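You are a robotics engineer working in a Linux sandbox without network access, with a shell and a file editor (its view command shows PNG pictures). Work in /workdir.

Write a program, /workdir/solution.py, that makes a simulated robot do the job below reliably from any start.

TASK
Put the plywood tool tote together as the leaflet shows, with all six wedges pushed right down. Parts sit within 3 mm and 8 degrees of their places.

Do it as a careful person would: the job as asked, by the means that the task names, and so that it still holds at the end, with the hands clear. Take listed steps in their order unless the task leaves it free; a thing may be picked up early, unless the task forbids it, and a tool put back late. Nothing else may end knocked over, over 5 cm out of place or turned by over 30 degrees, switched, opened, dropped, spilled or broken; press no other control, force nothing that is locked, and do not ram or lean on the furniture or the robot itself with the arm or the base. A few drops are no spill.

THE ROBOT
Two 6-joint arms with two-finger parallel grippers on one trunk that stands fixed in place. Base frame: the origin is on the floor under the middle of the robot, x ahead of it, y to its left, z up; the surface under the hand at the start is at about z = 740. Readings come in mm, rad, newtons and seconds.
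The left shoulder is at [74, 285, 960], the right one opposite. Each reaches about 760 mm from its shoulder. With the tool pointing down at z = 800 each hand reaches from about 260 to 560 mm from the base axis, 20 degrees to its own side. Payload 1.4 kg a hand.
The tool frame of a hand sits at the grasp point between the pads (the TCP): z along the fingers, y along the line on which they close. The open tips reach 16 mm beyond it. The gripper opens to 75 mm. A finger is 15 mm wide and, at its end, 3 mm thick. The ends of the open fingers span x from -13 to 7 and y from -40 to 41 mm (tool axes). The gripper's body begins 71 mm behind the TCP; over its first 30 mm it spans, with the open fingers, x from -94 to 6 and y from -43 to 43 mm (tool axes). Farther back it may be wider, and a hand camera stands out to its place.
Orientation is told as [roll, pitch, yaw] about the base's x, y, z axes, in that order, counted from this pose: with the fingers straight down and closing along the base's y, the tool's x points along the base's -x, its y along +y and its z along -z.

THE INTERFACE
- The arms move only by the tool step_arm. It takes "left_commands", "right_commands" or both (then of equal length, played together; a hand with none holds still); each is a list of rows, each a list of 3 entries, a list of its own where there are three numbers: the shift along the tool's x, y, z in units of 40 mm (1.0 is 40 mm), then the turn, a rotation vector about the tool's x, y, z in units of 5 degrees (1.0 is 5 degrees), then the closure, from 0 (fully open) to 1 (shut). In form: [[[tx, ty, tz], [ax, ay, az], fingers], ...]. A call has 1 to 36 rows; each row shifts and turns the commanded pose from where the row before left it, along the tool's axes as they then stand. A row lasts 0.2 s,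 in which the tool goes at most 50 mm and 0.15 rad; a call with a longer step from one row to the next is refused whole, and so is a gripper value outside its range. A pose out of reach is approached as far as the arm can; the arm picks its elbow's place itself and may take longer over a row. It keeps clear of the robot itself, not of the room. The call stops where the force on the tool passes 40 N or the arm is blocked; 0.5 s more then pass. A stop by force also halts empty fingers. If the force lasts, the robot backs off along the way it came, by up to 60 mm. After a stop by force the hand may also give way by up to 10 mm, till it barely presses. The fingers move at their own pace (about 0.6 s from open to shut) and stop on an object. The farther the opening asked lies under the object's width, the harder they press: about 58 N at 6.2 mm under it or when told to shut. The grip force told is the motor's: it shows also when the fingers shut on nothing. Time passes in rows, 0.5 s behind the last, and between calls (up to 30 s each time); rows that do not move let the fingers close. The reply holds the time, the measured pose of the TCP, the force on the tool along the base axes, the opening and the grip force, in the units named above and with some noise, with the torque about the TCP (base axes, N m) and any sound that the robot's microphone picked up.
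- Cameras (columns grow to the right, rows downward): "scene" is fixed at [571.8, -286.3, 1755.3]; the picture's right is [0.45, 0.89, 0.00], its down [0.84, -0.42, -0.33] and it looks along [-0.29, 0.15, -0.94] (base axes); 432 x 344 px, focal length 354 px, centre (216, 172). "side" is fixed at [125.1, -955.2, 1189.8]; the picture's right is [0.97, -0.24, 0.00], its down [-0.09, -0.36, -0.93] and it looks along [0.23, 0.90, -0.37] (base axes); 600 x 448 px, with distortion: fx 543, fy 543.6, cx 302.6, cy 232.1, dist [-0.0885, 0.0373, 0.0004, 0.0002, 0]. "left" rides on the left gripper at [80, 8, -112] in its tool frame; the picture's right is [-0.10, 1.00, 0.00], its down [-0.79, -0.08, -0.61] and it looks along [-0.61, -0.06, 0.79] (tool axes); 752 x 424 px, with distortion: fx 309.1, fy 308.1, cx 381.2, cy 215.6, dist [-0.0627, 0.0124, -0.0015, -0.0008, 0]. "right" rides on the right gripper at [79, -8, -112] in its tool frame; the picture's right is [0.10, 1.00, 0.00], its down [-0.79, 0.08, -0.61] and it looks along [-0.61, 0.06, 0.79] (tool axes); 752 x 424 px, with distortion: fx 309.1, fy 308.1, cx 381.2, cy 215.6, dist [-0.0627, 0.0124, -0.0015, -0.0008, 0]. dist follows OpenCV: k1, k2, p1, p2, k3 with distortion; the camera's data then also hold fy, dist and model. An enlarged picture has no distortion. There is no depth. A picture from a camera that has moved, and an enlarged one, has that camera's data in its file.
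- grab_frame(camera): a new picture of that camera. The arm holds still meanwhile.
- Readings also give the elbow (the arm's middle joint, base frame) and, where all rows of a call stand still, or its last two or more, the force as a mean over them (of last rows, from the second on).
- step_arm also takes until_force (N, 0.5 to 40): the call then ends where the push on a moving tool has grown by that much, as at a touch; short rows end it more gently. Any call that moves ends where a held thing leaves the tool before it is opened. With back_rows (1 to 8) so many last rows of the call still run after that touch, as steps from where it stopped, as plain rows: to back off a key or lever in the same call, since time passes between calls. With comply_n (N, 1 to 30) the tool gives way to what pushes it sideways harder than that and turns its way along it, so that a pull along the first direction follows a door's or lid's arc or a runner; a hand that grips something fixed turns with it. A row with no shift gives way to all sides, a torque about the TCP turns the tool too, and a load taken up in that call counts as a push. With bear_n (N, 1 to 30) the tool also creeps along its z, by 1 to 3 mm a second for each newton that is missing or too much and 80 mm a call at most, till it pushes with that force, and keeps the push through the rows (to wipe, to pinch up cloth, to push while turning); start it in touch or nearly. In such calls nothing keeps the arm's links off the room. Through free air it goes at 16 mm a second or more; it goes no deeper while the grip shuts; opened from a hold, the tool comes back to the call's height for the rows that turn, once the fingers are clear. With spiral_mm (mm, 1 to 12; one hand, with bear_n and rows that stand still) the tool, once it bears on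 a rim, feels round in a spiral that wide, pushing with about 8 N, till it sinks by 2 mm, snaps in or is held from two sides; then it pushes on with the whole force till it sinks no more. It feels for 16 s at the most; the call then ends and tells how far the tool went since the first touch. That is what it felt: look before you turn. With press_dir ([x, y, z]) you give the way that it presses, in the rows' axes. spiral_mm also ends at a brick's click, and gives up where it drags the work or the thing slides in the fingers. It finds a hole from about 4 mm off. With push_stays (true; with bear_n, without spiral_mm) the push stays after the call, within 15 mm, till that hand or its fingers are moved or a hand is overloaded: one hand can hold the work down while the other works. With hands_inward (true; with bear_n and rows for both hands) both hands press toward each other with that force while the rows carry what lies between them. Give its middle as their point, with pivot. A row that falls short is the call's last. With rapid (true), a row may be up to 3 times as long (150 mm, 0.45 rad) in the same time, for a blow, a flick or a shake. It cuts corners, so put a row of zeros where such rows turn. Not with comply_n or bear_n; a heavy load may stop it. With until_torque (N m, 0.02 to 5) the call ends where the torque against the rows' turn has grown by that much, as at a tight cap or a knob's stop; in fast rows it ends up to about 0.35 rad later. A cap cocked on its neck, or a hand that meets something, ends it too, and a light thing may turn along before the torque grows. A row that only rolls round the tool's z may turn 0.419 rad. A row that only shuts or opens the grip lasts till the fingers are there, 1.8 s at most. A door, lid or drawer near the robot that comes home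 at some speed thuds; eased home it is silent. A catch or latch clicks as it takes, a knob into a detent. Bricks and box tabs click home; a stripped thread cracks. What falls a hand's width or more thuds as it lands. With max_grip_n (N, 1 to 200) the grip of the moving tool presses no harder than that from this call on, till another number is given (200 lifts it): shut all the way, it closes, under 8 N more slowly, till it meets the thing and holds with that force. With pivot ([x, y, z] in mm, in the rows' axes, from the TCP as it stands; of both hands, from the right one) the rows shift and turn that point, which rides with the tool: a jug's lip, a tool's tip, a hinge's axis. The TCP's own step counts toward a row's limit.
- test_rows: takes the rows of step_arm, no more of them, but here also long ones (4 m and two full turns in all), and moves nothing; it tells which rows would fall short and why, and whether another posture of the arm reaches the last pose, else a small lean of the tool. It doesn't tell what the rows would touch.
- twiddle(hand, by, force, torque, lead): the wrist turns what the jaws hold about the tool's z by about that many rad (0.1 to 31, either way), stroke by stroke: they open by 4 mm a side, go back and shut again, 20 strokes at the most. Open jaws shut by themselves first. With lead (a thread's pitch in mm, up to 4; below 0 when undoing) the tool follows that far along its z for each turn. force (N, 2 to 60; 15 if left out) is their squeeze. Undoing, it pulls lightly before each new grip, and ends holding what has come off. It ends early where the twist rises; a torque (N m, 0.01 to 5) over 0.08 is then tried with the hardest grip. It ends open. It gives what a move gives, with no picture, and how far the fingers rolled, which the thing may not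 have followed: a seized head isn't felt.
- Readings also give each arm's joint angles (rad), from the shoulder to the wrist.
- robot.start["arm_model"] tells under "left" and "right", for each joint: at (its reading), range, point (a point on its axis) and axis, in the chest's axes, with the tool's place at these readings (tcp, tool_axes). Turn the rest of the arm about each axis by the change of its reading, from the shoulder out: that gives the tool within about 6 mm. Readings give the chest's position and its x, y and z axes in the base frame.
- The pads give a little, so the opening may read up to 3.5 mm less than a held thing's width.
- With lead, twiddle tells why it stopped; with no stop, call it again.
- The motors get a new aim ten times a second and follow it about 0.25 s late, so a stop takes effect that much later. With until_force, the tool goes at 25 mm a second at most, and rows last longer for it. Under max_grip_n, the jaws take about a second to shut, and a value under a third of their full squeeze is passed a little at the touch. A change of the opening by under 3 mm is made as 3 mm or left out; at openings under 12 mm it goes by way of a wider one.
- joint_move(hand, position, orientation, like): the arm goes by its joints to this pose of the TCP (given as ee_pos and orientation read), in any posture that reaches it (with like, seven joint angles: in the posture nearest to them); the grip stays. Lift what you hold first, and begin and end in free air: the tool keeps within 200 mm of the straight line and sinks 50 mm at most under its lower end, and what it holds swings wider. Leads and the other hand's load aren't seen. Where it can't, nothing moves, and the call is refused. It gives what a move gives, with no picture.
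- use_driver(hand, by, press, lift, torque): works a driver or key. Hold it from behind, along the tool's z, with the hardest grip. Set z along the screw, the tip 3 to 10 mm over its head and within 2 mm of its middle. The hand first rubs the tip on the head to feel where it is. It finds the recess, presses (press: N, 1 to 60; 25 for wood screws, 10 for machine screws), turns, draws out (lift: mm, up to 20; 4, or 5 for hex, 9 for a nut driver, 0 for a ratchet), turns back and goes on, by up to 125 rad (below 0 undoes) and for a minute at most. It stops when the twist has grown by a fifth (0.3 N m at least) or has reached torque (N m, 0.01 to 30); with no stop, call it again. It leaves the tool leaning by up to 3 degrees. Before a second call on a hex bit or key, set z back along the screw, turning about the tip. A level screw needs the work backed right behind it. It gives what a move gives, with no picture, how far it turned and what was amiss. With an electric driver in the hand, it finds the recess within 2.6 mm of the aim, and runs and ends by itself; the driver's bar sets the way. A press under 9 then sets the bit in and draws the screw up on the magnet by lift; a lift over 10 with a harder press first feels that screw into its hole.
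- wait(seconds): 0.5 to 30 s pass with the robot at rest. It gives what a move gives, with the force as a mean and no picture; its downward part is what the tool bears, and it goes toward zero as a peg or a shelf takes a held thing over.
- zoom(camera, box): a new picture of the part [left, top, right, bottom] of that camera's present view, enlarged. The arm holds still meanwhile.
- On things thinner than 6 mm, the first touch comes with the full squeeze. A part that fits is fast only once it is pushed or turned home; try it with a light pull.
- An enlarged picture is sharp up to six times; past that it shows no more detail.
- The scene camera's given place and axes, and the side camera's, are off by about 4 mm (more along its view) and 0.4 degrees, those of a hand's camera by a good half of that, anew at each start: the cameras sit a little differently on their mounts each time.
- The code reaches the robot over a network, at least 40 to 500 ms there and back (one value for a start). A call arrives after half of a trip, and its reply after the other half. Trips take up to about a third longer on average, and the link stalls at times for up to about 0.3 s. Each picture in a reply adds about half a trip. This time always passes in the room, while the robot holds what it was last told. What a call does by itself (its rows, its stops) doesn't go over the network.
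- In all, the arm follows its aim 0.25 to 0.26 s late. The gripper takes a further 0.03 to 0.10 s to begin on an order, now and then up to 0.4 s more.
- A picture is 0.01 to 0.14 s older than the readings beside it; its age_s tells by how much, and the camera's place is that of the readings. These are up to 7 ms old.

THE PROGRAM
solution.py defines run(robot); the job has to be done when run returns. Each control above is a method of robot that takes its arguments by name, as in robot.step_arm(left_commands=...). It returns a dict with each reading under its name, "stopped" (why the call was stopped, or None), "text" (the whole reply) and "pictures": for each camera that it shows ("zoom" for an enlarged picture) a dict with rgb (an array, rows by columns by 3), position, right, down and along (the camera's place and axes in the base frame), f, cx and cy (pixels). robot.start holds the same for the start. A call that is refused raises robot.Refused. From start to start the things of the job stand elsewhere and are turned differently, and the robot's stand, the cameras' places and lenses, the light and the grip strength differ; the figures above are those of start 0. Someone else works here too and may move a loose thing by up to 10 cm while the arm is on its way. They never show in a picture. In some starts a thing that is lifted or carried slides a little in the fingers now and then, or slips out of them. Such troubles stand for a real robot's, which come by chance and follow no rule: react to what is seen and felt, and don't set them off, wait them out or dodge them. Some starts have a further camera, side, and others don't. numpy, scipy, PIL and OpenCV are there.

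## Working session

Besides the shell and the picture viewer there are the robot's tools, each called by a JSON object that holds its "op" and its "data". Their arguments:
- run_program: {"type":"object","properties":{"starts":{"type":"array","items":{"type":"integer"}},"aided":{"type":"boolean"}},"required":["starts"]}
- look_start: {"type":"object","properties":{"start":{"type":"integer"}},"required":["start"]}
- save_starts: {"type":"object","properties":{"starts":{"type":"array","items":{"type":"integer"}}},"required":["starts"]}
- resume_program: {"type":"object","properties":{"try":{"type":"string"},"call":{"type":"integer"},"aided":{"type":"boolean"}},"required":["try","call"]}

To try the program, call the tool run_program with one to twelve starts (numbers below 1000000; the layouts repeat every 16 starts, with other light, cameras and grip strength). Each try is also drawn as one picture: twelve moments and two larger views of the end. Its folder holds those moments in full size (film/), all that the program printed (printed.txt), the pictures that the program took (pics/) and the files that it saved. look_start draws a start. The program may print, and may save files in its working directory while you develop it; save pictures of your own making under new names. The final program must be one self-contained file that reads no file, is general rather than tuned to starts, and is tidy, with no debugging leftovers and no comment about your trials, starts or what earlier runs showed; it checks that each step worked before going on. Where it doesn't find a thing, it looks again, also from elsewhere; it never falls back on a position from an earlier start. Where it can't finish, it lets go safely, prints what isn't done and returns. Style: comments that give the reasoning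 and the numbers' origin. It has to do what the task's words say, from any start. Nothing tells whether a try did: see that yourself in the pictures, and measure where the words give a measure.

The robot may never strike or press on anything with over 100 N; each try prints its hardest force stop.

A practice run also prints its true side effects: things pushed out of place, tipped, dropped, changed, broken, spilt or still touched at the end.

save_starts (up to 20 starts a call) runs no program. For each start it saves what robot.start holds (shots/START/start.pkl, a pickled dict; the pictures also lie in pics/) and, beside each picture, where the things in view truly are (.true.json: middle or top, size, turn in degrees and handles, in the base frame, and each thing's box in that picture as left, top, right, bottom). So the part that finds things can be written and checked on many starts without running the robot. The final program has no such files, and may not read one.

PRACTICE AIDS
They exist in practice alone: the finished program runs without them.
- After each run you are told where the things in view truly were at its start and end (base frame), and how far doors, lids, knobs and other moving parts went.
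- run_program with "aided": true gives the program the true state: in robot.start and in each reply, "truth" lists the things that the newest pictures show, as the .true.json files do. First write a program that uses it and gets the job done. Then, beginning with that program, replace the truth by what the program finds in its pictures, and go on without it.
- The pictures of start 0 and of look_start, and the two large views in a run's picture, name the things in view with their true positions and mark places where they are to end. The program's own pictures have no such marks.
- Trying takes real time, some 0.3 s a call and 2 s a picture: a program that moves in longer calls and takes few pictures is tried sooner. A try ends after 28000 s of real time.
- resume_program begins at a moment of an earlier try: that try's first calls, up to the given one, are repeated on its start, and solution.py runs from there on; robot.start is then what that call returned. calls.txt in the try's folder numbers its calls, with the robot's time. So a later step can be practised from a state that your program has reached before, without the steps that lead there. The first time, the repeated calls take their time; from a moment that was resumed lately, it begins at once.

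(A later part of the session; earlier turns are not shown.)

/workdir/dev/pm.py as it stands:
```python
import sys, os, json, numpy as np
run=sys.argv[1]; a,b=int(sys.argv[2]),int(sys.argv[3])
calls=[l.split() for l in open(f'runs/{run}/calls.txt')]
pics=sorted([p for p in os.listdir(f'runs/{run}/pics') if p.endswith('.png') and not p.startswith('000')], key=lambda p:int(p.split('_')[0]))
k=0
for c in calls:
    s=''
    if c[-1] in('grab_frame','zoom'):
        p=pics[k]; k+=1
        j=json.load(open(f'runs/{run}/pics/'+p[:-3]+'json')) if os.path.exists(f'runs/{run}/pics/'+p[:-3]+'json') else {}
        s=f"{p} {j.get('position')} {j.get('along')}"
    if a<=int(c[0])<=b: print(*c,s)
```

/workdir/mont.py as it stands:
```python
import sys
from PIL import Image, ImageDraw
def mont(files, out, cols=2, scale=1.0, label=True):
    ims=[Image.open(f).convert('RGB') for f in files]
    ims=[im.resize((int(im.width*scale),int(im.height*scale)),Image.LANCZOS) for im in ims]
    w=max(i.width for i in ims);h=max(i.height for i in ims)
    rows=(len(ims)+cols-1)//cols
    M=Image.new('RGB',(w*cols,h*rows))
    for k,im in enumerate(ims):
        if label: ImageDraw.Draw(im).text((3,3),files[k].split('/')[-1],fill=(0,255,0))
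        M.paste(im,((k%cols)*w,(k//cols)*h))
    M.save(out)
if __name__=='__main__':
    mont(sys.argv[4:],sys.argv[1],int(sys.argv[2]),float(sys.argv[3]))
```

View /workdir/tmp/m1.png

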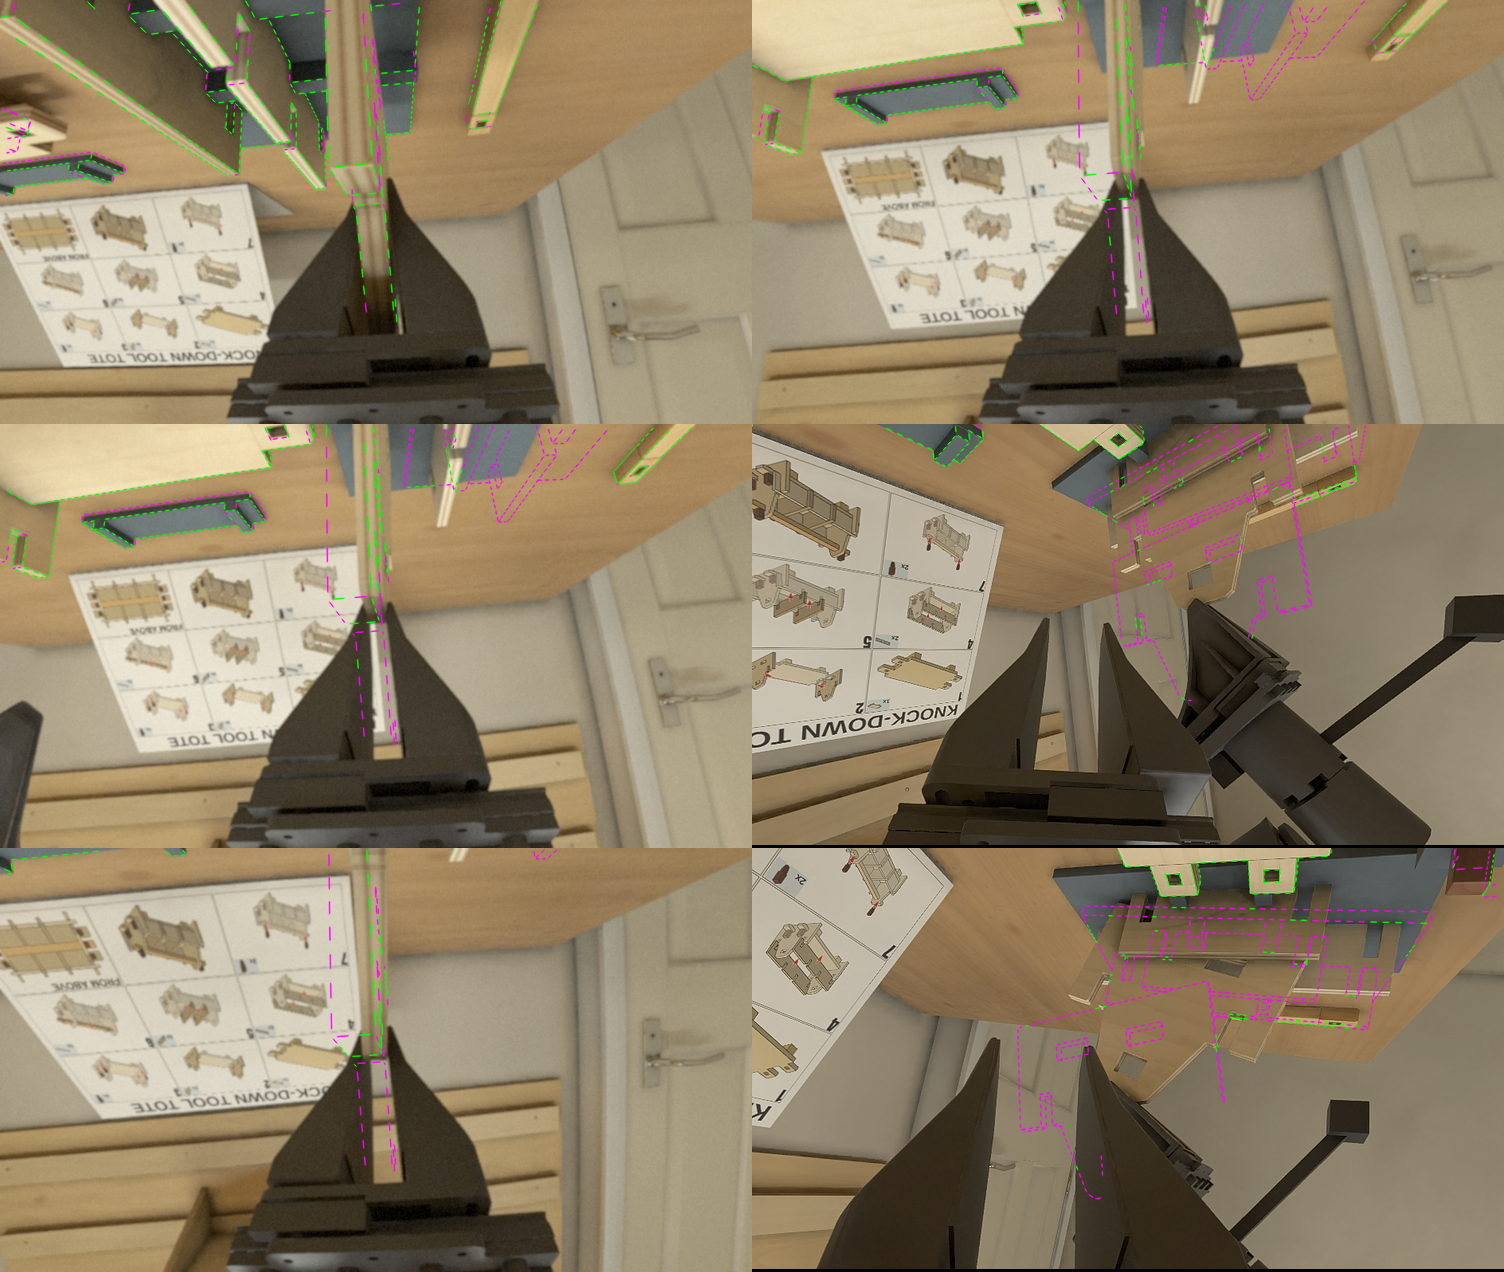

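```bash
cd /workdir; cat src/f_find.py; sed -n 130,290p src/c_fit.py
```

```text
# ---------------------------------------------------------------------------
# Finding things whose place is not known
# ---------------------------------------------------------------------------

GRID = 3.0          # mm between the places tried
TURNS = 12          # directions into which edges are sorted


def edge_maps(picture, plane, xs, ys, known=None):
    """How much each grid point of the plane looks like an edge, for each direction of its normal.
    Known marks the pixels that don't count."""
    points = apply(plane, np.stack(list(np.meshgrid(xs, ys, indexing="ij")) + [np.zeros((len(xs), len(ys)))], -1))
    pixels, depth = picture.project(points)
    shown = picture.within(pixels, depth, 3)
    cell = GRID * picture.f[0] / np.median(depth[shown]) if shown.any() else 1.0
    shown &= known is None or picture.sample(known, pixels) == 0
    flat = picture.sample(cv2.GaussianBlur(picture.tones, (0, 0), max(0.3 * cell, 0.1)), pixels)
    gx, gy = np.gradient(flat, axis=(0, 1))
    xx, xy, yy = (gx * gx).sum(2), (gx * gy).sum(2), (gy * gy).sum(2)
    maps = []
    for angle in np.arange(TURNS) * np.pi / TURNS:
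        c, s = np.cos(angle), np.sin(angle)
        across = c * c * xx + 2 * c * s * xy + s * s * yy
        like = (across / (across + 0.04 ** 2) * (across / (xx + yy + 1e-9)) ** 4 * shown).astype(np.float32)
        like = cv2.dilate(like, np.ones((3, 3), np.uint8))
        # An edge counts for less where there are many, as on the leaflet.
        maps.append(np.round(100 * (like - cv2.blur(like, (13, 13)))).astype(np.int16))
    return maps


def best_matches(picture, planes, area, outlines, keep, known=None):
    """Tries each outline at each grid point of the area (x0, x1, y0, y1), and gives the best as number and place.
    An outline's rows are a point's x and y, its edge's direction, and the number of the plane that it lies in."""
    rim = int(np.abs(outlines[..., :2]).max() / GRID) + 2
    xs, ys = (np.arange(a - rim * GRID, b + rim * GRID, GRID) for a, b in (area[:2], area[2:]))
    maps = [layer for plane in planes for layer in edge_maps(picture, plane, xs, ys, known)]
    cells = np.round(outlines[..., :2] / GRID) + rim
    layers = np.round((outlines[..., 2] / np.pi + 0.5) * TURNS) % TURNS + TURNS * outlines[..., 3]
    nx, ny = len(xs) - 2 * rim, len(ys) - 2 * rim
    best, which = np.full((nx, ny), -10 ** 4, np.int16), np.zeros((nx, ny), int)
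    for number, rows in enumerate(np.dstack([cells, layers]).astype(int).tolist()):
        total = np.zeros((nx, ny), np.int16)
        for i, j, k in rows:
            total += maps[k][i:i + nx, j:j + ny]
        which[total > best] = number
        best = np.maximum(best, total)
    matches = []
    for _ in range(keep):
        i, j = np.unravel_index(best.argmax(), best.shape)
        matches.append((which[i, j], np.array([xs[i + rim], ys[j + rim], 0])))
        best[max(i - 3, 0):i + 4, max(j - 3, 0):j + 4] = -10 ** 4
    return matches


def likely_places(picture, members, area, turns, keep):
    """The best poses on the table, within the area and between two turns, for a group of (shape, pose)."""
    bodies = [Body("", shape, T) for shape, T in members]
    rows = []
    for body in bodies:
        T, e = body.T, body.shape.edge
        e = np.hstack([apply(T, e[:, :3])] + [e[:, k:k + 3] @ T[:3, :3].T for k in (3, 6, 9)])
        rows.append(e[(np.abs(e[:, 5]) < 0.01) & (np.maximum(e[:, 8], e[:, 11]) > 0.4)])
    rows = np.vstack(rows)
    rows = rows[unhidden(3000 * Z, rows[:, :3], bodies)]
    levels, counts = np.unique(rows[:, 2].round(), return_counts=True)
    levels = levels[counts >= 0.04 * len(rows)]
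    rows = rows[np.isin(rows[:, 2].round(), levels)]
    rows = rows[np.random.default_rng(0).permutation(len(rows))[:110]]
    yaws = np.arange(*turns, 2 * GRID / norm(rows[:, :2], axis=1).max())
    outlines = np.array([np.c_[rows[:, :3] @ rot(Z * yaw)[:2].T, np.arctan2(rows[:, 4], rows[:, 3]) + yaw,
                               np.searchsorted(levels, rows[:, 2].round())] for yaw in yaws])
    planes = [pose((TABLE + z) * Z) for z in levels]
    return [flat_pose(x, y, TABLE, yaws[k]) for k, (x, y, _) in best_matches(picture, planes, area, outlines, keep)]


def turn_onto(a, b):
    """The least turn that takes direction a to direction b."""
    return rot(unit(cross(a, b)) * angle_between(a, b))


def slanted_places(picture, shape, point, reach, known, keep=10):
    """The best poses within reach of the point for a part whose face is turned by up to 66 degrees from the camera.
    The face's outline is sought in a plane square to the line of sight. It hardly tells which way the
    face slants, so each pose comes with its mirror image in that plane."""
    eye = picture.camera.T[:3, 3]
    plane, far = pose(point, turn_onto(Z, eye - point)), norm(eye - point)
    e = shape.edge[np.maximum(shape.edge[:, 7], shape.edge[:, 10]) > 0.99]
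    e = e[np.random.default_rng(0).permutation(len(e))[:70]]
    count = np.arange(120)      # slants that are spread evenly, as on a sunflower
    axes = np.c_[np.cos(2.4 * count), np.sin(2.4 * count), 0 * count]
    slants = np.arccos(1 - 0.6 * count / len(count))[:, None] * axes
    spins = np.array([rot(Z * spin) @ rot(X * np.pi / 2)
                      for spin in np.arange(0, 2 * np.pi, 2.5 * GRID / shape.radius)])
    turns = (Rotation.from_rotvec(slants).as_matrix()[:, None] @ spins).reshape(-1, 3, 3)
    points, along = ((rows @ turns.transpose(0, 2, 1)) for rows in (e[:, :3] - shape.middle, e[:, 3:6]))
    outlines = np.dstack([points[..., :2] * far / (far - points[..., 2:]),
                          np.arctan2(along[..., 1], along[..., 0]), 0 * along[..., 0]])
    places = []
    for k, place in best_matches(picture, [plane], reach * np.array([-1, 1, -1, 1]), outlines, keep, known):
        middle = apply(plane, place)
        for turn in (turns[k], turns[k] * np.outer((1, 1, -1), (1, -1, 1))):
            R = turn_onto(eye - point, eye - middle) @ plane[:3, :3] @ turn
            places.append(pose(middle - R @ shape.middle, R))
    return places


def redness(picture):
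    """From -1 to 1: how far each pixel has the wedges' reddish brown rather than the table's tan."""
    r, g, b = cv2.split(np.log(cv2.GaussianBlur(picture.rgb.astype(np.float32), (0, 0), 1.0) + 6))
    # Light and shade move a colour along one line of these two ratios; the wedges lie 0.12 to 0.22 off it.
    off = (r - g) - 0.5 * (g - b)
    return np.clip((off - picture.camera.tan - 0.08) / 0.04, -1, 1)


def usual_tan(picture):
    r, g, b = cv2.split(np.log(cv2.GaussianBlur(picture.rgb.astype(np.float32), (0, 0), 1.0) + 6))
    return np.median(((r - g) - 0.5 * (g - b))[(r - g > 0.15) & (g - b > 0.15)])


def silhouette(picture, T, scale=1.0):
    """A wedge at T as a small mask, with the pixel of its upper left corner."""
    hulls = [picture.project(apply(T, solid))[0] * scale for solid in WEDGE.solids]
    corner = np.vstack(hulls).min(0).astype(int)
    mask = np.zeros(np.minimum(np.vstack(hulls).max(0).astype(int) - corner + 2, 2000)[::-1], np.uint8)
    for hull in hulls:
        cv2.fillConvexPoly(mask, cv2.convexHull(((hull - corner) * 16).astype(np.int32)), 1, shift=4)
    return mask, corner


def covered(picture, poses):
    """Which pixels wedges at these poses cover."""
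    mask = np.zeros(picture.size[::-1], np.uint8)
    for T in poses:
        for solid in WEDGE.solids:
            pixels, depth = picture.project(apply(T, solid))
            if depth.min() > 25:
                cv2.fillConvexPoly(mask, cv2.convexHull((pixels * 16).astype(np.int32)), 1, shift=4)
    return mask


def on_ray(picture, pixel, z):
    eye, ray = picture.camera.T[:3, 3], picture.rays([pixel])[0]
    return eye + ray * (z - eye[2]) / min(ray[2], -1e-3)


# How a loose part can stand or lie on a level: the turn, and the height of its frame.
WEDGE_LIES = [(np.eye(3), SHANK), (rot(Y * np.pi / 2), 6.0), (rot(X * np.pi / 2), 8.0)]
LIES = {BAR: [(np.eye(3), 8.0), (rot(X * np.pi / 2), 10.0)],
        **{panel: [(np.eye(3), 0.0), (rot(X * np.pi / 2), 4.5)] for panel in (END, SIDE, DIVIDER)}}


def wedge_guesses(picture, evidence, pixel, level):
    """For each way to lie on the level, the two poses near the pixel that cover most of the evidence."""
    scale = min(1.0, 1.5 * norm(on_ray(picture, pixel, level) - picture.camera.T[:3, 3]) / picture.f[0])
    reach = 70
    corner = (np.asarray(pixel) * scale).astype(int) - reach
    patch = cv2.warpAffine(cv2.GaussianBlur(evidence, (0, 0), 0.4 / scale),
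                           np.array([[scale, 0, -corner[0]], [0, scale, -corner[1]]]), (2 * reach, 2 * reach))
    guesses = []
    for k, (R, height) in list(enumerate(WEDGE_LIES))[int(level > TABLE):]:     # one that fell there won't stand
        rated = []
        for yaw in np.arange(0, 360 if k else 180, 10) * DEG:
            mask, at = silhouette(picture, pose(on_ray(picture, pixel, level + height), rot(Z * yaw) @ R), scale)
            if max(mask.shape) < 2 * reach:
                _, gain, _, place = cv2.minMaxLoc(cv2.matchTemplate(patch, mask.astype(np.float32), cv2.TM_CCORR))
                origin = on_ray(picture, pixel + (corner + place - at) / scale, level + height)
                rated.append((gain, yaw, pose(origin, rot(Z * yaw) @ R)))
        rated.sort(key=lambda r: -r[0])
        others = [r for r in rated if abs(np.sin((r[1] - rated[0][1]) / (2 if k else 1))) > 0.4]
        guesses += [r[2] for r in rated[:1] + others[:1]]
    return guesses


def sighted(picture, points, hiders):
    """The pixels of a grid of points, and which of them the picture shows."""
    pixels, depth = picture.project(points)
    free = unhidden(picture.camera.T[:3, 3], points.reshape(-1, 3), hiders)
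    return pixels, picture.within(pixels, depth) & free.reshape(depth.shape)


def leaflet_edge(picture, near, hiders):
    """The pose of the leaflet's lower edge: the line behind the point near where white paper begins."""
    rgb = cv2.blur(picture.rgb.astype(np.float32), (2, 2)) + 6
    paper = (np.log(rgb[..., 0] / rgb[..., 2]) < 0.3) * np.clip(rgb.min(2) / np.percentile(rgb.min(2), 97), 0, 1)
    along, back = np.meshgrid(np.arange(-520, 521, 8.0), np.arange(0, 330, 3.0))
    best = (0, None)
    for yaw in np.arange(-24, 25, 1.5) * DEG:
        frame = flat_pose(near[0], near[1], TABLE, yaw)
        points = apply(frame, np.stack([back, along, 0 * back], -1))
        pixels, seen = sighted(picture, points, hiders)
        white = picture.sample(paper.astype(np.float32), pixels) * seen
        # Paper behind the line and none before it, over the leaflet's 420 mm.
        step = cv2.filter2D(white, -1, np.outer([-1] * 6 + [0] + [1, 1, 1, 0.5, 0.3, 0.2], np.ones(53)),
                            borderType=cv2.BORDER_CONSTANT)
        i, j = np.unravel_index(step.argmax(), step.shape)
        best = max(best, (step[i, j] / 212, frame @ pose((back[i, j], along[i, j], 0))), key=lambda b: b[0])
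    return best[1] if best[0] > 0.15 else None


def table_side(picture, near, start, hiders):
    """How far the table is seen to go on beyond y = start, away from the robot's middle: up to the
    first line along x at which the tone changes, or at which the picture shows no more of it."""
    ys = start + np.sign(start) * np.arange(0, 400, 8.0)
    points = np.array([[(x, y, TABLE) for x in near + np.arange(20, 400, 10)] for y in ys])
    pixels, seen = sighted(picture, points, hiders)
    tones = picture.sample(picture.tones, pixels)
    for k in range(2, len(ys)):
        both = seen[k] & seen[k - 2]
        if both.sum() < 6 or np.median(norm(tones[k, both] - tones[k - 2, both], axis=1)) > 0.08:
            break
    return ys[k - 2]


            f1, f2 = (to_eye * n1).sum(1, keepdims=True), (to_eye * n2).sum(1, keepdims=True)
            # A rounded edge shows where the line of sight grazes it.
            grazing = np.abs(f2) * n1 + np.abs(f1) * n2
            inset = e[:, 13:] * (grazing / norm(grazing, axis=1, keepdims=True) - n1 - n2)
            facing = np.maximum(f1, f2)[:, 0] > 0.03 * norm(to_eye, axis=1)
            # Real edges are some 0.2 mm vague; the light decides where a rounded one between two faces shows.
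            vague = 0.2 + 0.4 * e[:, 13:] * (np.minimum(f1, f2) > 0)
            row = [apply(T, e[:, :3] + inset), e[:, 3:6] @ T[:3, :3].T * e[:, 12:13], apply(T, e[:, :3]), vague]
            rows.append(np.hstack(row)[facing])
            owners.append(np.full(facing.sum(), k))
        rows, owners = np.vstack(rows), np.concatenate(owners)
        pixels, depth = picture.project(rows[:, :3])
        span = picture.project(rows[:, :3] + rows[:, 3:6] / 2)[0] - picture.project(rows[:, :3] - rows[:, 3:6] / 2)[0]
        keep = picture.within(pixels, depth) & (norm(span, axis=1) > 1.0)
        keep[keep] = unhidden(eye, rows[keep, 6:9], self.hiding)
        points, owners, pixels, depth, span = rows[keep, :3], owners[keep], pixels[keep], depth[keep], span[keep]
        normal = span[:, ::-1] * (-1, 1) / norm(span, axis=1)[:, None]
        slope = np.stack([((picture.project(points + 0.1 * a)[0] - pixels) * normal).sum(1) * 10 for a in (X, Y, Z)], 1)
        J = np.zeros((len(points), self.size))
        for body, basis, columns in zip(self.free, self.basis, self.spans):
            sign = np.array([b.rides_on(body) for b in self.shown], float)[owners] - picture.camera.rides_on(body)
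            J[:, columns] = sign[:, None] * np.hstack([slope, cross(points - body.T[:3, 3], slope)]) @ basis
        return pixels, normal, span, np.hypot(0.5, rows[keep, 9] * picture.f[0] / depth), J, owners

    def _peaks(self, picture, pixels, normal, span, reach):
        """The strongest edges across each model point: offsets in pixels and strengths from 0 to 1."""
        most = int(min(max(reach.max(), self.PEAKS), 120)) + 2
        offsets = np.arange(-most - 1, most + 2)
        line = pixels[:, None] + offsets[None, :, None] * normal[:, None]
        profile = sum(picture.sample(picture.tones, line + t * span[:, None])
                      for t in (-0.32, -0.16, 0, 0.16, 0.32)) / 5
        step = norm(profile[:, 2:] - profile[:, :-2], axis=2)
        left, here, right = step[:, :-2], step[:, 1:-1], step[:, 2:]
        offsets = offsets[2:-2]
        peak = (here > left) & (here >= right) & (np.abs(offsets) <= reach[:, None])
        strength = np.where(peak, here ** 2 / (here ** 2 + 0.07 ** 2), 0)
        best = np.argsort(-strength * (1 - 0.3 * np.abs(offsets) / reach[:, None]), axis=1)[:, :self.PEAKS]
        place = offsets + 0.5 * (right - left) / np.maximum(2 * here - left - right, 1e-6)
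        return np.take_along_axis(place, best, 1), np.take_along_axis(strength, best, 1)

    def _measure(self, z, spread):
        """Looks for edges round the pose z, as far as a covariance of z says they may be."""
        self._place(z)
        found = []
        for picture in self.pictures:
            pixels, normal, span, fine, J, owners = self._points(picture)
            if len(pixels):
                doubt = np.sqrt(((J @ spread) * J).sum(1))
                place, strength = self._peaks(picture, pixels, normal, span, 3 * doubt + 4 * fine + 1)
                found.append((place + (J @ z)[:, None], strength, J, fine, doubt, owners))
        if not found:
            return False
        self.place, self.strength, self.J, self.fine, self.doubt, self.owners = map(np.concatenate, zip(*found))
        return True

    def _match(self, zs, width, rows=slice(None)):
        miss = (self.place[rows][None] - (zs @ self.J[rows].T)[..., None]).astype(np.float32)
        sigmas = miss / width[rows, None].astype(np.float32)
        return miss, self.strength[rows].astype(np.float32) * np.exp(-0.5 * sigmas ** 2)

    def _score(self, zs, width, rows=slice(None), stride=1):
        like = self._match(zs, width, rows)[1].max(2)
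        return self.WEIGHT * stride * np.log1p(like / self.CLUTTER).sum(1) - 0.5 * (zs ** 2).sum(1)

    def _descend(self, zs, width, steps):
        for _ in range(steps):
            miss, like = self._match(zs, width)
            total = like.sum(2) + self.CLUTTER
            weight = self.WEIGHT * (1 - self.CLUTTER / total) / width ** 2
            pull = self.WEIGHT * (like * miss).sum(2) / total / width ** 2
            H = (self.J.T * weight[:, None]) @ self.J + np.eye(self.size)
            zs = zs + np.linalg.solve(H, (pull @ self.J - zs)[..., None])[..., 0]
        return zs, H

    def _search(self, z, spread, count, keep):
        """The best distinct poses near z, from count random ones."""
        zs = z + self.random.standard_normal((count, self.size)) @ np.linalg.cholesky(spread).T * 1.2
        zs[0] = z
        stride = max(1, len(self.J) // 250)
        scores = self._score(zs, np.hypot(self.fine, 0.35 * self.doubt), slice(None, None, stride), stride)
        scores[0] = np.inf
        zs = zs[np.argsort(-scores)]
        for share, survivors in ((0.35, 24), (0.17, 16), (0.08, 10), (0.03, 8)):
            width = np.hypot(self.fine, share * self.doubt)
            zs = self._descend(zs[:survivors], width, 3)[0]
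            zs = zs[np.argsort(-self._score(zs, width))]
            moved = zs @ self.J.T / width
            zs = zs[[k for k in range(len(zs)) if all(np.abs(moved[k] - m).mean() > 0.3 for m in moved[:k])]]
        return zs[:keep]

    def _solve(self, tries):
        self.z, self.spread = np.zeros(self.size), np.eye(self.size)
        self.score, self.support, self.hits = 0.0, np.zeros(0), np.zeros(0, int)
        if not self._measure(self.z, self.spread):
            return
        first = inv((self.J.T / np.hypot(2 * self.fine, 0.2 * self.doubt) ** 2) @ self.J * 8 / len(self.J)
                    + np.eye(self.size))
        results = []
        for z in self._search(self.z, self.spread, 400, tries):
            if self._measure(z, first):
                z = self._search(z, first, 60, 1)[0]
                if self._measure(z, 1e-6 * first):
                    zs, H = self._descend(z[None], self.fine, 4)
                    like = self._match(zs, 1.5 * self.fine)[1][0].max(1)
                    results.append((self._score(zs, self.fine)[0], zs[0], inv(H[0]), like, self.owners))
        if results:
            self.score, self.z, self.spread, self.support, self.hits = max(results, key=lambda r: r[0])
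        self._place(self.z)

    def result(self, body):
        """How far a free body was moved, and the covariance of that, both in the sigmas of its looseness."""
        span = self.spans[self.free.index(body)]
        return self.z[span], self.spread[span, span]

    def foreseen(self):
        """The covariance that the pictures would give if half of the edges in view were found."""
        H = np.eye(self.size)
        for picture in self.pictures:
            fine, J = self._points(picture)[3:5]
            H += 0.5 * self.WEIGHT * (J.T / fine ** 2) @ J
        return inv(H)

    def doubt_between(self, body, other, points, spread):
        """Covariances (n, 3, 3) of the body's place against the other's, at each of the points."""
        J = np.zeros((len(points), self.size, 3))
        for free, basis, columns in zip(self.free, self.basis, self.spans):
            moves = basis[:3].T + cross(basis[3:].T[None], (points - free.T[:3, 3])[:, None])
            J[:, columns] = (body.rides_on(free) - other.rides_on(free)) * moves
        return J.transpose(0, 2, 1) @ spread @ J

    def seen(self, *bodies):
        """How many of the bodies' edge points are in view, and the share of them that lie on an edge."""
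        theirs = self.support[np.isin(self.hits, [k for k, body in enumerate(self.shown) if body in bodies])]
        return len(theirs), float((theirs > 0.25).mean()) if len(theirs) else 0.0

    def agrees(self, bodies, least, share):
        count, found = self.seen(*bodies)
        return count >= least and found >= share
```

```bash
cd /workdir; python dev/pm.py 048_start312 715 1010 | grep -v "zoom.*\[6[0-9][0-9]\.[0-9], -*[0-9.]*, 1[67]" | cut -c1-100 | awk '/png/{print} !/png/{printf "[%s %s %s] ", $1,$2,substr($4,1,2)}' | head -130
```

```text
[715 1132.3 st] 716 1132.5 s grab_frame 770_right.png [481.8, -217.2, 1000.2] [0.1198, -0.4447, -0.8876]
717 1132.8 s zoom 771_zoom.png [499.6, 193.1, 1032.4] [-0.4653, -0.8058, -0.3664]
[718 1135.9 st] 719 1136.2 s grab_frame 773_right.png [485.2, -164.3, 1001.3] [0.1232, -0.4714, -0.8732]
720 1136.5 s zoom 775_zoom.png [499.6, 193.1, 1032.4] [-0.4653, -0.8058, -0.3663]
[721 1141.6 st] [722 1144.2 st] 723 1144.4 s grab_frame 778_right.png [485.3, -331.9, 1002.2] [0.1232, -0.474, -0.8719]
724 1144.7 s zoom 779_zoom.png [300.2, 5.6, 940.1] [0.1633, -0.9827, -0.0875]
[725 1149.3 st] [726 1152.8 st] [727 1156.3 st] 728 1156.5 s grab_frame 783_scene.png [141.1, -218.1, 1810.4] [0.2728, 0.1387, -0.952]
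729 1156.9 s zoom 784_zoom.png [141.1, -218.1, 1810.4] [0.2728, 0.1387, -0.952]
730 1157.6 s zoom 785_zoom.png [141.1, -218.1, 1810.4] [0.2728, 0.1387, -0.952]
731 1158.1 s zoom 786_zoom.png [141.1, -218.1, 1810.4] [0.2728, 0.1387, -0.952]
732 1158.4 s zoom 787_zoom.png [141.1, -218.1, 1810.4] [0.2728, 0.1387, -0.952]
733 1158.8 s zoom 788_zoom.png [141.1, -218.1, 1810.4] [0.2728, 0.1387, -0.952]
[734 1160.5 st] [735 1165.7 st] 736 1165.9 s grab_frame 791_left.png [296.9, 90.4, 936.2] [0.9762, -0.0542, -0.2104]
[737 1168.3 st] 738 1168.5 s grab_frame 793_left.png [317.8, 90.3, 906.9] [0.9764, -0.0612, -0.2072]
[739 1172.3 st] 740 1172.6 s grab_frame 795_left.png [359.6, 92.5, 856.5] [0.977, -0.0568, -0.2056]
[741 1174.0 st] [742 1176.7 st] [743 1177.8 st] [744 1178.9 st] [745 1181.4 st] [746 1183.0 st] [747 1188.3 st] 748 1188.5 s grab_frame 803_scene.png [141.1, -218.1, 1810.4] [0.2728, 0.1387, -0.952]
749 1188.8 s zoom 804_zoom.png [141.1, -218.1, 1810.4] [0.2728, 0.1387, -0.952]
750 1189.3 s zoom 805_zoom.png [141.1, -218.1, 1810.4] [0.2728, 0.1387, -0.952]
751 1189.8 s zoom 806_zoom.png [141.1, -218.1, 1810.4] [0.2728, 0.1387, -0.952]
752 1190.1 s zoom 807_zoom.png [141.1, -218.1, 1810.4] [0.2728, 0.1387, -0.952]
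753 1190.5 s zoom 808_zoom.png [141.1, -218.1, 1810.4] [0.2728, 0.1387, -0.952]
[754 1196.5 st] 755 1196.7 s grab_frame 810_right.png [438.9, -636.6, 968.2] [-0.447, -0.1764, -0.877]
[756 1198.3 st] 757 1198.5 s grab_frame 812_right.png [437.9, -638.1, 908.5] [-0.4461, -0.1755, -0.8776]
[758 1201.2 st] 759 1201.4 s grab_frame 814_right.png [435.0, -638.7, 892.4] [-0.4457, -0.1619, -0.8805]
[760 1202.6 st] [761 1203.7 st] [762 1205.2 st] 763 1205.4 s grab_frame 818_right.png [429.6, -637.9, 909.1] [-0.468, -0.1434, -0.872]
[764 1209.7 st] 765 1209.9 s grab_frame 820_right.png [471.0, -185.7, 961.2] [0.0894, -0.1209, -0.9886]
[766 1212.2 st] 767 1212.4 s grab_frame 822_right.png [470.5, -170.0, 930.6] [0.091, -0.1121, -0.9895]
[768 1215.3 st] 769 1215.5 s grab_frame 824_right.png [470.3, -159.8, 913.7] [0.092, -0.1131, -0.9893]
[770 1216.9 st] [771 1219.4 st] [772 1220.5 st] [773 1221.6 st] [774 1223.4 st] [775 1228.1 st] 776 1228.3 s grab_frame 831_scene.png [141.1, -218.1, 1810.4] [0.2728, 0.1387, -0.952]
777 1228.6 s zoom 832_zoom.png [141.1, -218.1, 1810.4] [0.2728, 0.1387, -0.952]
778 1229.1 s zoom 833_zoom.png [141.1, -218.1, 1810.4] [0.2728, 0.1387, -0.952]
779 1229.6 s zoom 834_zoom.png [141.1, -218.1, 1810.4] [0.2728, 0.1387, -0.952]
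780 1230.0 s zoom 835_zoom.png [141.1, -218.1, 1810.4] [0.2728, 0.1387, -0.952]
781 1230.4 s zoom 836_zoom.png [141.1, -218.1, 1810.4] [0.2728, 0.1387, -0.952]
[782 1231.7 st] [783 1235.2 st] 784 1235.4 s grab_frame 839_right.png [389.2, -642.1, 944.7] [-0.2942, -0.1432, -0.9449]
[785 1237.7 st] 786 1237.9 s grab_frame 841_right.png [402.8, -641.7, 914.7] [-0.2838, -0.142, -0.9483]
[787 1240.7 st] [788 1243.0 st] 789 1243.3 s grab_frame 844_right.png [411.3, -639.3, 893.8] [-0.2727, -0.145, -0.9511]
[790 1244.5 st] [791 1246.6 st] 792 1246.8 s grab_frame 847_right.png [411.1, -639.4, 921.8] [-0.2766, -0.1386, -0.9509]
[793 1250.8 st] [794 1257.7 st] 795 1257.9 s grab_frame 850_left.png [513.6, 199.5, 997.2] [0.285, -0.9582, -0.0255]
796 1258.4 s grab_frame 851_right.png [474.8, -406.7, 1010.2] [0.1544, -0.29, -0.9445]
797 1258.8 s zoom 852_zoom.png [513.6, 199.4, 997.2] [0.285, -0.9582, -0.0253]
[798 1261.7 st] [799 1264.1 st] [800 1266.6 st] 801 1266.8 s grab_frame 856_right.png [480.9, -394.4, 1007.9] [0.1585, -0.2831, -0.9459]
802 1267.1 s zoom 857_zoom.png [514.0, 199.2, 997.4] [0.2846, -0.9584, -0.0245]
[803 1270.2 st] 804 1270.4 s grab_frame 859_right.png [480.1, -380.7, 1009.4] [0.1514, -0.2858, -0.9463]
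805 1270.7 s zoom 860_zoom.png [514.1, 199.1, 997.5] [0.2844, -0.9584, -0.0242]
[806 1273.7 st] 807 1273.9 s grab_frame 862_right.png [479.8, -336.8, 1006.7] [0.1502, -0.2889, -0.9455]
808 1274.2 s zoom 863_zoom.png [514.4, 199.0, 997.2] [0.2841, -0.9585, -0.0244]
[809 1276.8 st] [810 1279.9 st] 811 1280.1 s grab_frame 866_right.png [478.4, -371.9, 1011.1] [0.1565, -0.2964, -0.9422]
812 1280.4 s zoom 867_zoom.png [211.0, -102.8, 1022.9] [0.9439, -0.3236, -0.0666]
[813 1284.8 st] [814 1288.3 st] [815 1291.9 st] 816 1292.1 s grab_frame 871_scene.png [141.1, -218.1, 1810.4] [0.2728, 0.1387, -0.952]
817 1292.5 s zoom 872_zoom.png [141.1, -218.1, 1810.4] [0.2728, 0.1387, -0.952]
818 1293.0 s zoom 873_zoom.png [141.1, -218.1, 1810.4] [0.2728, 0.1387, -0.952]
819 1293.5 s zoom 874_zoom.png [141.1, -218.1, 1810.4] [0.2728, 0.1387, -0.952]
820 1293.9 s zoom 875_zoom.png [141.1, -218.1, 1810.4] [0.2728, 0.1387, -0.952]
821 1294.3 s zoom 876_zoom.png [141.1, -218.1, 1810.4] [0.2728, 0.1387, -0.952]
[822 1295.8 st] [823 1300.9 st] 824 1301.1 s grab_frame 879_left.png [301.6, 87.0, 934.1] [0.9753, -0.06, -0.2123]
[825 1303.6 st] 826 1303.8 s grab_frame 881_left.png [321.3, 85.7, 906.6] [0.9748, -0.0651, -0.2134]
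[827 1307.7 st] 828 1307.9 s grab_frame 883_left.png [363.1, 87.6, 857.1] [0.9768, -0.057, -0.2065]
[829 1309.3 st] [830 1312.0 st] [831 1313.2 st] [832 1314.2 st] [833 1316.8 st] [834 1318.6 st] [835 1324.0 st] 836 1324.3 s grab_frame 891_scene.png [141.1, -218.1, 1810.4] [0.2728, 0.1387, -0.952]
837 1324.5 s zoom 892_zoom.png [141.1, -218.1, 1810.4] [0.2728, 0.1387, -0.952]
838 1325.0 s zoom 893_zoom.png [141.1, -218.1, 1810.4] [0.2728, 0.1387, -0.952]
839 1325.5 s zoom 894_zoom.png [141.1, -218.1, 1810.4] [0.2728, 0.1387, -0.952]
840 1325.9 s zoom 895_zoom.png [141.1, -218.1, 1810.4] [0.2728, 0.1387, -0.952]
841 1326.3 s zoom 896_zoom.png [141.1, -218.1, 1810.4] [0.2728, 0.1387, -0.952]
[842 1331.7 st] 843 1332.0 s grab_frame 898_right.png [557.4, -269.2, 957.7] [0.639, -0.2802, -0.7163]
[844 1333.5 st] 845 1333.7 s grab_frame 900_right.png [559.9, -268.7, 899.5] [0.6333, -0.2795, -0.7218]
[846 1336.8 st] 847 1337.0 s grab_frame 902_right.png [554.3, -267.1, 881.1] [0.6309, -0.2737, -0.726]
[848 1338.2 st] [849 1339.3 st] [850 1340.8 st] 851 1341.1 s grab_frame 906_right.png [536.4, -278.4, 894.9] [0.6182, -0.271, -0.7378]
[852 1343.7 st] [853 1345.6 st] 854 1345.8 s grab_frame 909_right.png [533.3, -195.7, 882.8] [0.4823, -0.7026, -0.5231]
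[855 1348.0 st] 856 1348.1 s grab_frame 911_right.png [550.9, -196.8, 866.2] [0.4859, -0.7059, -0.5155]
[857 1351.1 st] [858 1353.4 st] [859 1355.9 st] 860 1356.1 s grab_frame 915_right.png [563.8, -199.3, 849.0] [0.4811, -0.7074, -0.5178]
[861 1358.6 st] 862 1358.8 s grab_frame 917_right.png [564.4, -198.7, 850.5] [0.4846, -0.7068, -0.5152]
[863 1360.1 st] [864 1361.2 st] [865 1363.1 st] [866 1368.3 st] 867 1368.5 s grab_frame 922_scene.png [141.1, -218.1, 1810.4] [0.2728, 0.1387, -0.952]
868 1368.8 s zoom 923_zoom.png [141.1, -218.1, 1810.4] [0.2728, 0.1387, -0.952]
869 1369.4 s zoom 924_zoom.png [141.1, -218.1, 1810.4] [0.2728, 0.1387, -0.952]
870 1369.9 s zoom 925_zoom.png [141.1, -218.1, 1810.4] [0.2728, 0.1387, -0.952]
871 1370.4 s zoom 926_zoom.png [141.1, -218.1, 1810.4] [0.2728, 0.1387, -0.952]
872 1370.8 s zoom 927_zoom.png [141.1, -218.1, 1810.4] [0.2728, 0.1387, -0.952]
[873 1376.7 st] 874 1376.9 s grab_frame 929_right.png [561.3, -188.5, 911.5] [0.3295, -0.7125, -0.6195]
[875 1382.2 st] 876 1382.5 s grab_frame 931_scene.png [141.1, -218.1, 1810.4] [0.2728, 0.1387, -0.952]
877 1382.8 s zoom 932_zoom.png [141.1, -218.1, 1810.4] [0.2728, 0.1387, -0.952]
878 1383.3 s zoom 933_zoom.png [141.1, -218.1, 1810.4] [0.2728, 0.1387, -0.952]
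879 1383.8 s zoom 934_zoom.png [141.1, -218.1, 1810.4] [0.2728, 0.1387, -0.952]
880 1384.3 s zoom 935_zoom.png [141.1, -218.1, 1810.4] [0.2728, 0.1387, -0.952]
881 1384.7 s zoom 936_zoom.png [141.1, -218.1, 1810.4] [0.2728, 0.1387, -0.952]
[882 1390.7 st] 883 1390.9 s grab_frame 938_right.png [526.5, -218.0, 901.2] [0.5377, -0.6006, -0.5919]
[884 1393.2 st] 885 1393.4 s grab_frame 940_right.png [542.8, -216.2, 870.6] [0.5329, -0.5923, -0.6043]
[886 1396.3 st] [887 1398.7 st] [888 1401.0 st] 889 1401.2 s grab_frame 944_right.png [557.8, -215.0, 856.6] [0.5372, -0.591, -0.6019]
[890 1402.5 st] [891 1403.6 st] [892 1405.7 st] [893 1410.8 st] [894 1411.8 jo] [895 1412.6 st] 896 1412.9 s grab_frame 951_scene.png [141.1, -218.1, 1810.4] [0.2728, 0.1387, -0.952]
897 1413.2 s zoom 952_zoom.png [141.1, -218.1, 1810.4] [0.2728, 0.1387, -0.952]
898 1413.8 s zoom 953_zoom.png [141.1, -218.1, 1810.4] [0.2728, 0.1387, -0.952]
899 1414.2 s zoom 954_zoom.png [141.1, -218.1, 1810.4] [0.2728, 0.1387, -0.952]
900 1414.7 s zoom 955_zoom.png [141.1, -218.1, 1810.4] [0.2728, 0.1387, -0.952]
901 1415.2 s zoom 956_zoom.png [141.1, -218.1, 1810.4] [0.2728, 0.1387, -0.952]
[902 1421.2 st] 903 1421.4 s grab_frame 958_right.png [502.8, -206.2, 874.9] [0.6213, -0.6404, -0.4513]
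[904 1423.7 st] 905 1423.9 s grab_frame 960_right.png [526.3, -207.1, 849.0] [0.6218, -0.635, -0.4585]
[906 1426.6 st] [907 1428.9 st] 908 1429.1 s grab_frame 963_right.png [538.9, -206.6, 834.8] [0.6172, -0.6412, -0.4561]
[909 1431.6 st] 910 1431.9 s grab_frame 965_right.png [540.6, -209.0, 835.4] [0.6274, -0.6306, -0.4567]
[911 1433.2 st] [912 1435.3 st] 913 1435.5 s grab_frame 968_right.png [539.9, -209.3, 865.0] [0.628, -0.63, -0.4569]
[914 1440.3 st] 915 1440.5 s grab_frame 970_right.png [491.3, -633.7, 951.4] [-0.3854, -0.493, -0.78]
916 1441.3 s grab_frame 971_right.png [491.6, -633.5, 951.2] [-0.3855, -0.4931, -0.78]
917 1441.6 s zoom 972_zoom.png [141.1, -218.1, 1810.4] [0.2728, 0.1387, -0.952]
[918 1444.3 st] 919 1444.6 s grab_frame 974_right.png [486.2, -638.9, 898.4] [-0.3449, -0.4799, -0.8067]
[920 1451.2 st] 921 1451.4 s grab_frame 976_right.png [532.2, -629.7, 870.4] [-0.5444, -0.5231, -0.6557]
[922 1452.7 st] [923 1453.8 st] [924 1455.6 st] 925 1455.8 s grab_frame 980_right.png [533.2, -619.2, 893.8] [-0.5429, -0.515, -0.6634]
[926 1466.2 st] 927 1466.5 s grab_frame 982_right.png [396.5, -732.5, 840.0] [0.8995, 0.4318, -0.0673]
[928 1471.7 st] 929 1471.9 s grab_frame 984_scene.png [141.1, -218.1, 1810.4] [0.2728, 0.1387, -0.952]
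930 1472.2 s zoom 985_zoom.png [141.1, -218.1, 1810.4] [0.2728, 0.1387, -0.952]
931 1472.7 s zoom 986_zoom.png [141.1, -218.1, 1810.4] [0.2728, 0.1387, -0.952]
932 1473.2 s zoom 987_zoom.png [141.1, -218.1, 1810.4] [0.2728, 0.1387, -0.952]
933 1473.5 s zoom 988_zoom.png [141.1, -218.1, 1810.4] [0.2728, 0.1387, -0.952]
934 1474.0 s zoom 989_zoom.png [141.1, -218.1, 1810.4] [0.2728, 0.1387, -0.952]
935 1474.4 s zoom 990_zoom.png [141.1, -218.1, 1810.4] [0.2728, 0.1387, -0.952]
[936 1480.9 st] [937 1481.9 jo] [938 1482.8 st] 939 1483.0 s grab_frame 994_right.png [521.0, -634.7, 1004.5] [0.1296, 0.0778, -0.9885]
940 1483.4 s zoom 995_zoom.png [521.1, -634.7, 1004.5] [0.1296, 0.0778, -0.9885]
[941 1487.8 st] [942 1491.8 st] 943 1492.0 s grab_frame 998_right.png [497.5, -643.7, 841.0] [0.9469, 0.318, -0.0489]
[944 1497.5 st] 945 1497.7 s grab_frame 1000_scene.png [141.1, -218.1, 1810.4] [0.2728, 0.1387, -0.952]
946 1498.0 s zoom 1001_zoom.png [141.1, -218.1, 1810.4] [0.2728, 0.1387, -0.952]
947 1498.5 s zoom 1002_zoom.png [141.1, -218.1, 1810.4] [0.2728, 0.1387, -0.952]
948 1499.0 s zoom 1003_zoom.png [141.1, -218.1, 1810.4] [0.2728, 0.1387, -0.952]
949 1499.4 s zoom 1004_zoom.png [141.1, -218.1, 1810.4] [0.2728, 0.1387, -0.952]
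950 1499.8 s zoom 1005_zoom.png [141.1, -218.1, 1810.4] [0.2728, 0.1387, -0.952]
[951 1504.1 st] [952 1508.4 st] 953 1508.6 s grab_frame 1008_right.png [494.0, -636.7, 950.0] [-0.1669, -0.4257, -0.8894]
[954 1510.9 st] 955 1511.1 s grab_frame 1010_right.png [505.5, -636.8, 913.1] [-0.167, -0.4023, -0.9001]
[956 1513.9 st] 957 1514.1 s grab_frame 1012_right.png [514.0, -639.9, 891.2] [-0.1637, -0.3956, -0.9037]
[958 1515.4 st] [959 1517.5 st] 960 1517.7 s grab_frame 1015_right.png [512.2, -638.9, 917.7] [-0.1639, -0.3858, -0.9079]
[961 1523.3 st] 962 1523.5 s grab_frame 1017_right.png [539.3, -190.8, 1100.6] [0.1538, 0.436, -0.8867]
[963 1529.3 st] 964 1529.5 s grab_frame 1019_left.png [362.6, 39.2, 1106.5] [0.9472, 0.1244, 0.2953]
[965 1532.2 st] 966 1532.4 s grab_frame 1021_right.png [539.0, -190.5, 1101.3] [0.1563, 0.4363, -0.8861]
967 1532.7 s zoom 1022_zoom.png [261.5, 45.8, 1069.4] [0.8985, -0.0645, -0.4343]
```

```bash
cd /workdir; P=runs/048_start312/pics; python mont.py tmp/m1.png 4 0.5 $P/{770_right,771_zoom,773_right,775_zoom,778_right,779_zoom,856_right,857_zoom,859_right,860_zoom,862_right,863_zoom,866_right,867_zoom,902_right,906_right,909_right,917_right,929_right,944_right,965_right,968_right,970_right,974_right}.png; python mont.py tmp/m2.png 4 0.5 $P/{976_right,980_right,982_right,994_right,998_right,1008_right,1012_right,1015_right,1017_right,1019_left,1021_right,1022_zoom}.png;  python dev/pm.py 048_start312 968 1120 | grep -v "zoom.*1810" | cut -c1-100 | awk '/png/{print} !/png/{printf "[%s %s %s] ", $1,$2,substr($4,1,2)}' | head -50
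```

```text
[968 1536.6 st] [969 1540.1 st] [970 1545.2 st] 971 1545.4 s grab_frame 1026_scene.png [141.1, -218.1, 1810.4] [0.2728, 0.1387, -0.952]
[977 1561.1 st] [978 1564.0 st] [979 1565.2 st] [980 1566.2 st] [981 1568.0 st] [982 1571.9 st] 983 1572.1 s grab_frame 1038_scene.png [141.1, -218.1, 1810.4] [0.2728, 0.1387, -0.952]
989 1574.6 s grab_frame 1044_scene.png [141.1, -218.1, 1810.4] [0.2728, 0.1387, -0.952]
[990 1582.0 st] 991 1582.2 s grab_frame 1046_right.png [353.0, -491.5, 1130.5] [0.3579, -0.2791, -0.8911]
[992 1604.0 st] [993 1605.9 st] 994 1606.0 s grab_frame 1049_left.png [394.2, -142.2, 1123.1] [-0.0844, -0.8391, -0.5375]
[995 1615.5 st] 996 1615.7 s grab_frame 1051_right.png [354.8, -463.4, 1138.6] [0.4051, 0.047, -0.913]
[997 1636.0 st] [998 1637.9 st] [999 1641.5 st] 1000 1641.7 s grab_frame 1055_scene.png [141.1, -218.1, 1810.4] [0.2728, 0.1387, -0.952]
1006 1644.3 s grab_frame 1061_scene.png [141.1, -218.1, 1810.4] [0.2728, 0.1387, -0.952]
[1007 1652.0 st] 1008 1652.2 s grab_frame 1063_right.png [378.9, -562.6, 1075.6] [0.3402, -0.4879, -0.8039]
[1009 1674.8 st] [1010 1676.5 st] 1011 1676.8 s grab_frame 1066_left.png [485.1, -139.6, 1077.3] [-0.2865, -0.7999, -0.5274]
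[1012 1687.3 st] 1013 1687.5 s grab_frame 1068_right.png [371.8, -440.6, 1113.5] [0.4549, 0.0078, -0.8905]
[1014 1707.9 st] [1015 1709.6 st] [1016 1712.9 st] 1017 1713.2 s grab_frame 1072_scene.png [141.1, -218.1, 1810.4] [0.2728, 0.1387, -0.952]
1023 1715.7 s grab_frame 1078_scene.png [141.1, -218.1, 1810.4] [0.2728, 0.1387, -0.952]
[1024 1723.0 st] 1025 1723.2 s grab_frame 1080_right.png [283.6, -560.7, 1141.8] [0.4492, -0.1209, -0.8853]
[1026 1739.6 st] 1027 1739.8 s grab_frame 1082_right.png [451.5, -483.4, 1153.0] [0.4552, -0.1387, -0.8795]
[1028 1754.2 st] 1029 1754.4 s grab_frame 1084_scene.png [141.1, -218.1, 1810.4] [0.2728, 0.1387, -0.952]
1035 1757.0 s grab_frame 1090_scene.png [141.1, -218.1, 1810.4] [0.2728, 0.1387, -0.952]
[1036 1764.3 st] 1037 1764.5 s grab_frame 1092_right.png [178.5, -388.4, 1112.3] [0.3204, -0.3141, -0.8937]
[1038 1772.9 st] [1039 1775.8 st] [1040 1776.7 jo] [1041 1777.7 st] 1042 1777.9 s grab_frame 1097_right.png [461.5, -643.5, 928.3] [-0.4751, -0.42, -0.7733]
[1043 1782.4 st] 1044 1782.6 s grab_frame 1099_scene.png [141.1, -218.1, 1810.4] [0.2728, 0.1387, -0.952]
[1051 1791.4 st] 1052 1791.6 s grab_frame 1107_right.png [468.8, -622.5, 975.6] [0.0737, 0.0802, -0.9941]
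1053 1792.0 s zoom 1108_zoom.png [468.9, -622.6, 975.2] [0.0738, 0.0802, -0.9941]
[1054 1794.9 st] [1055 1801.1 st] 1056 1801.3 s grab_frame 1111_right.png [472.0, -194.1, 961.5] [0.1124, -0.1242, -0.9859]
[1057 1803.6 st] 1058 1803.8 s grab_frame 1113_right.png [472.7, -178.3, 931.3] [0.0939, -0.1133, -0.9891]
[1059 1806.8 st] 1060 1807.0 s grab_frame 1115_right.png [474.0, -168.6, 915.6] [0.0971, -0.1094, -0.9893]
[1061 1808.3 st] [1062 1810.6 st] [1063 1811.7 st] [1064 1812.8 st] [1065 1814.6 st] [1066 1819.3 st] 1067 1819.5 s grab_frame 1122_scene.png [141.1, -218.1, 1810.4] [0.2728, 0.1387, -0.952]
[1073 1827.7 st] 1074 1827.9 s grab_frame 1129_right.png [464.2, -202.1, 959.8] [0.0975, -0.1247, -0.9874]
[1075 1830.2 st] 1076 1830.4 s grab_frame 1131_right.png [468.8, -185.6, 933.6] [0.0998, -0.1139, -0.9885]
[1077 1833.3 st] 1078 1833.5 s grab_frame 1133_right.png [469.3, -175.3, 913.8] [0.0946, -0.1164, -0.9887]
[1079 1834.9 st] [1080 1837.0 st] [1081 1838.1 st] [1082 1839.2 st] [1083 1840.9 st] [1084 1845.7 st] 1085 1845.9 s grab_frame 1140_scene.png [141.1, -218.1, 1810.4] [0.2728, 0.1387, -0.952]
1091 1849.9 s grab_frame 1146_scene.png [141.1, -218.1, 1810.4] [0.2728, 0.1387, -0.952]
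1097 1853.9 s grab_frame 1152_scene.png [141.1, -218.1, 1810.4] [0.2728, 0.1387, -0.952]
1103 1857.7 s grab_frame 1158_scene.png [141.1, -218.1, 1810.4] [0.2728, 0.1387, -0.952]
1109 1861.4 s grab_frame 1164_scene.png [141.1, -218.1, 1810.4] [0.2728, 0.1387, -0.952]
1115 1865.3 s grab_frame 1170_scene.png [141.1, -218.1, 1810.4] [0.2728, 0.1387, -0.952]
```

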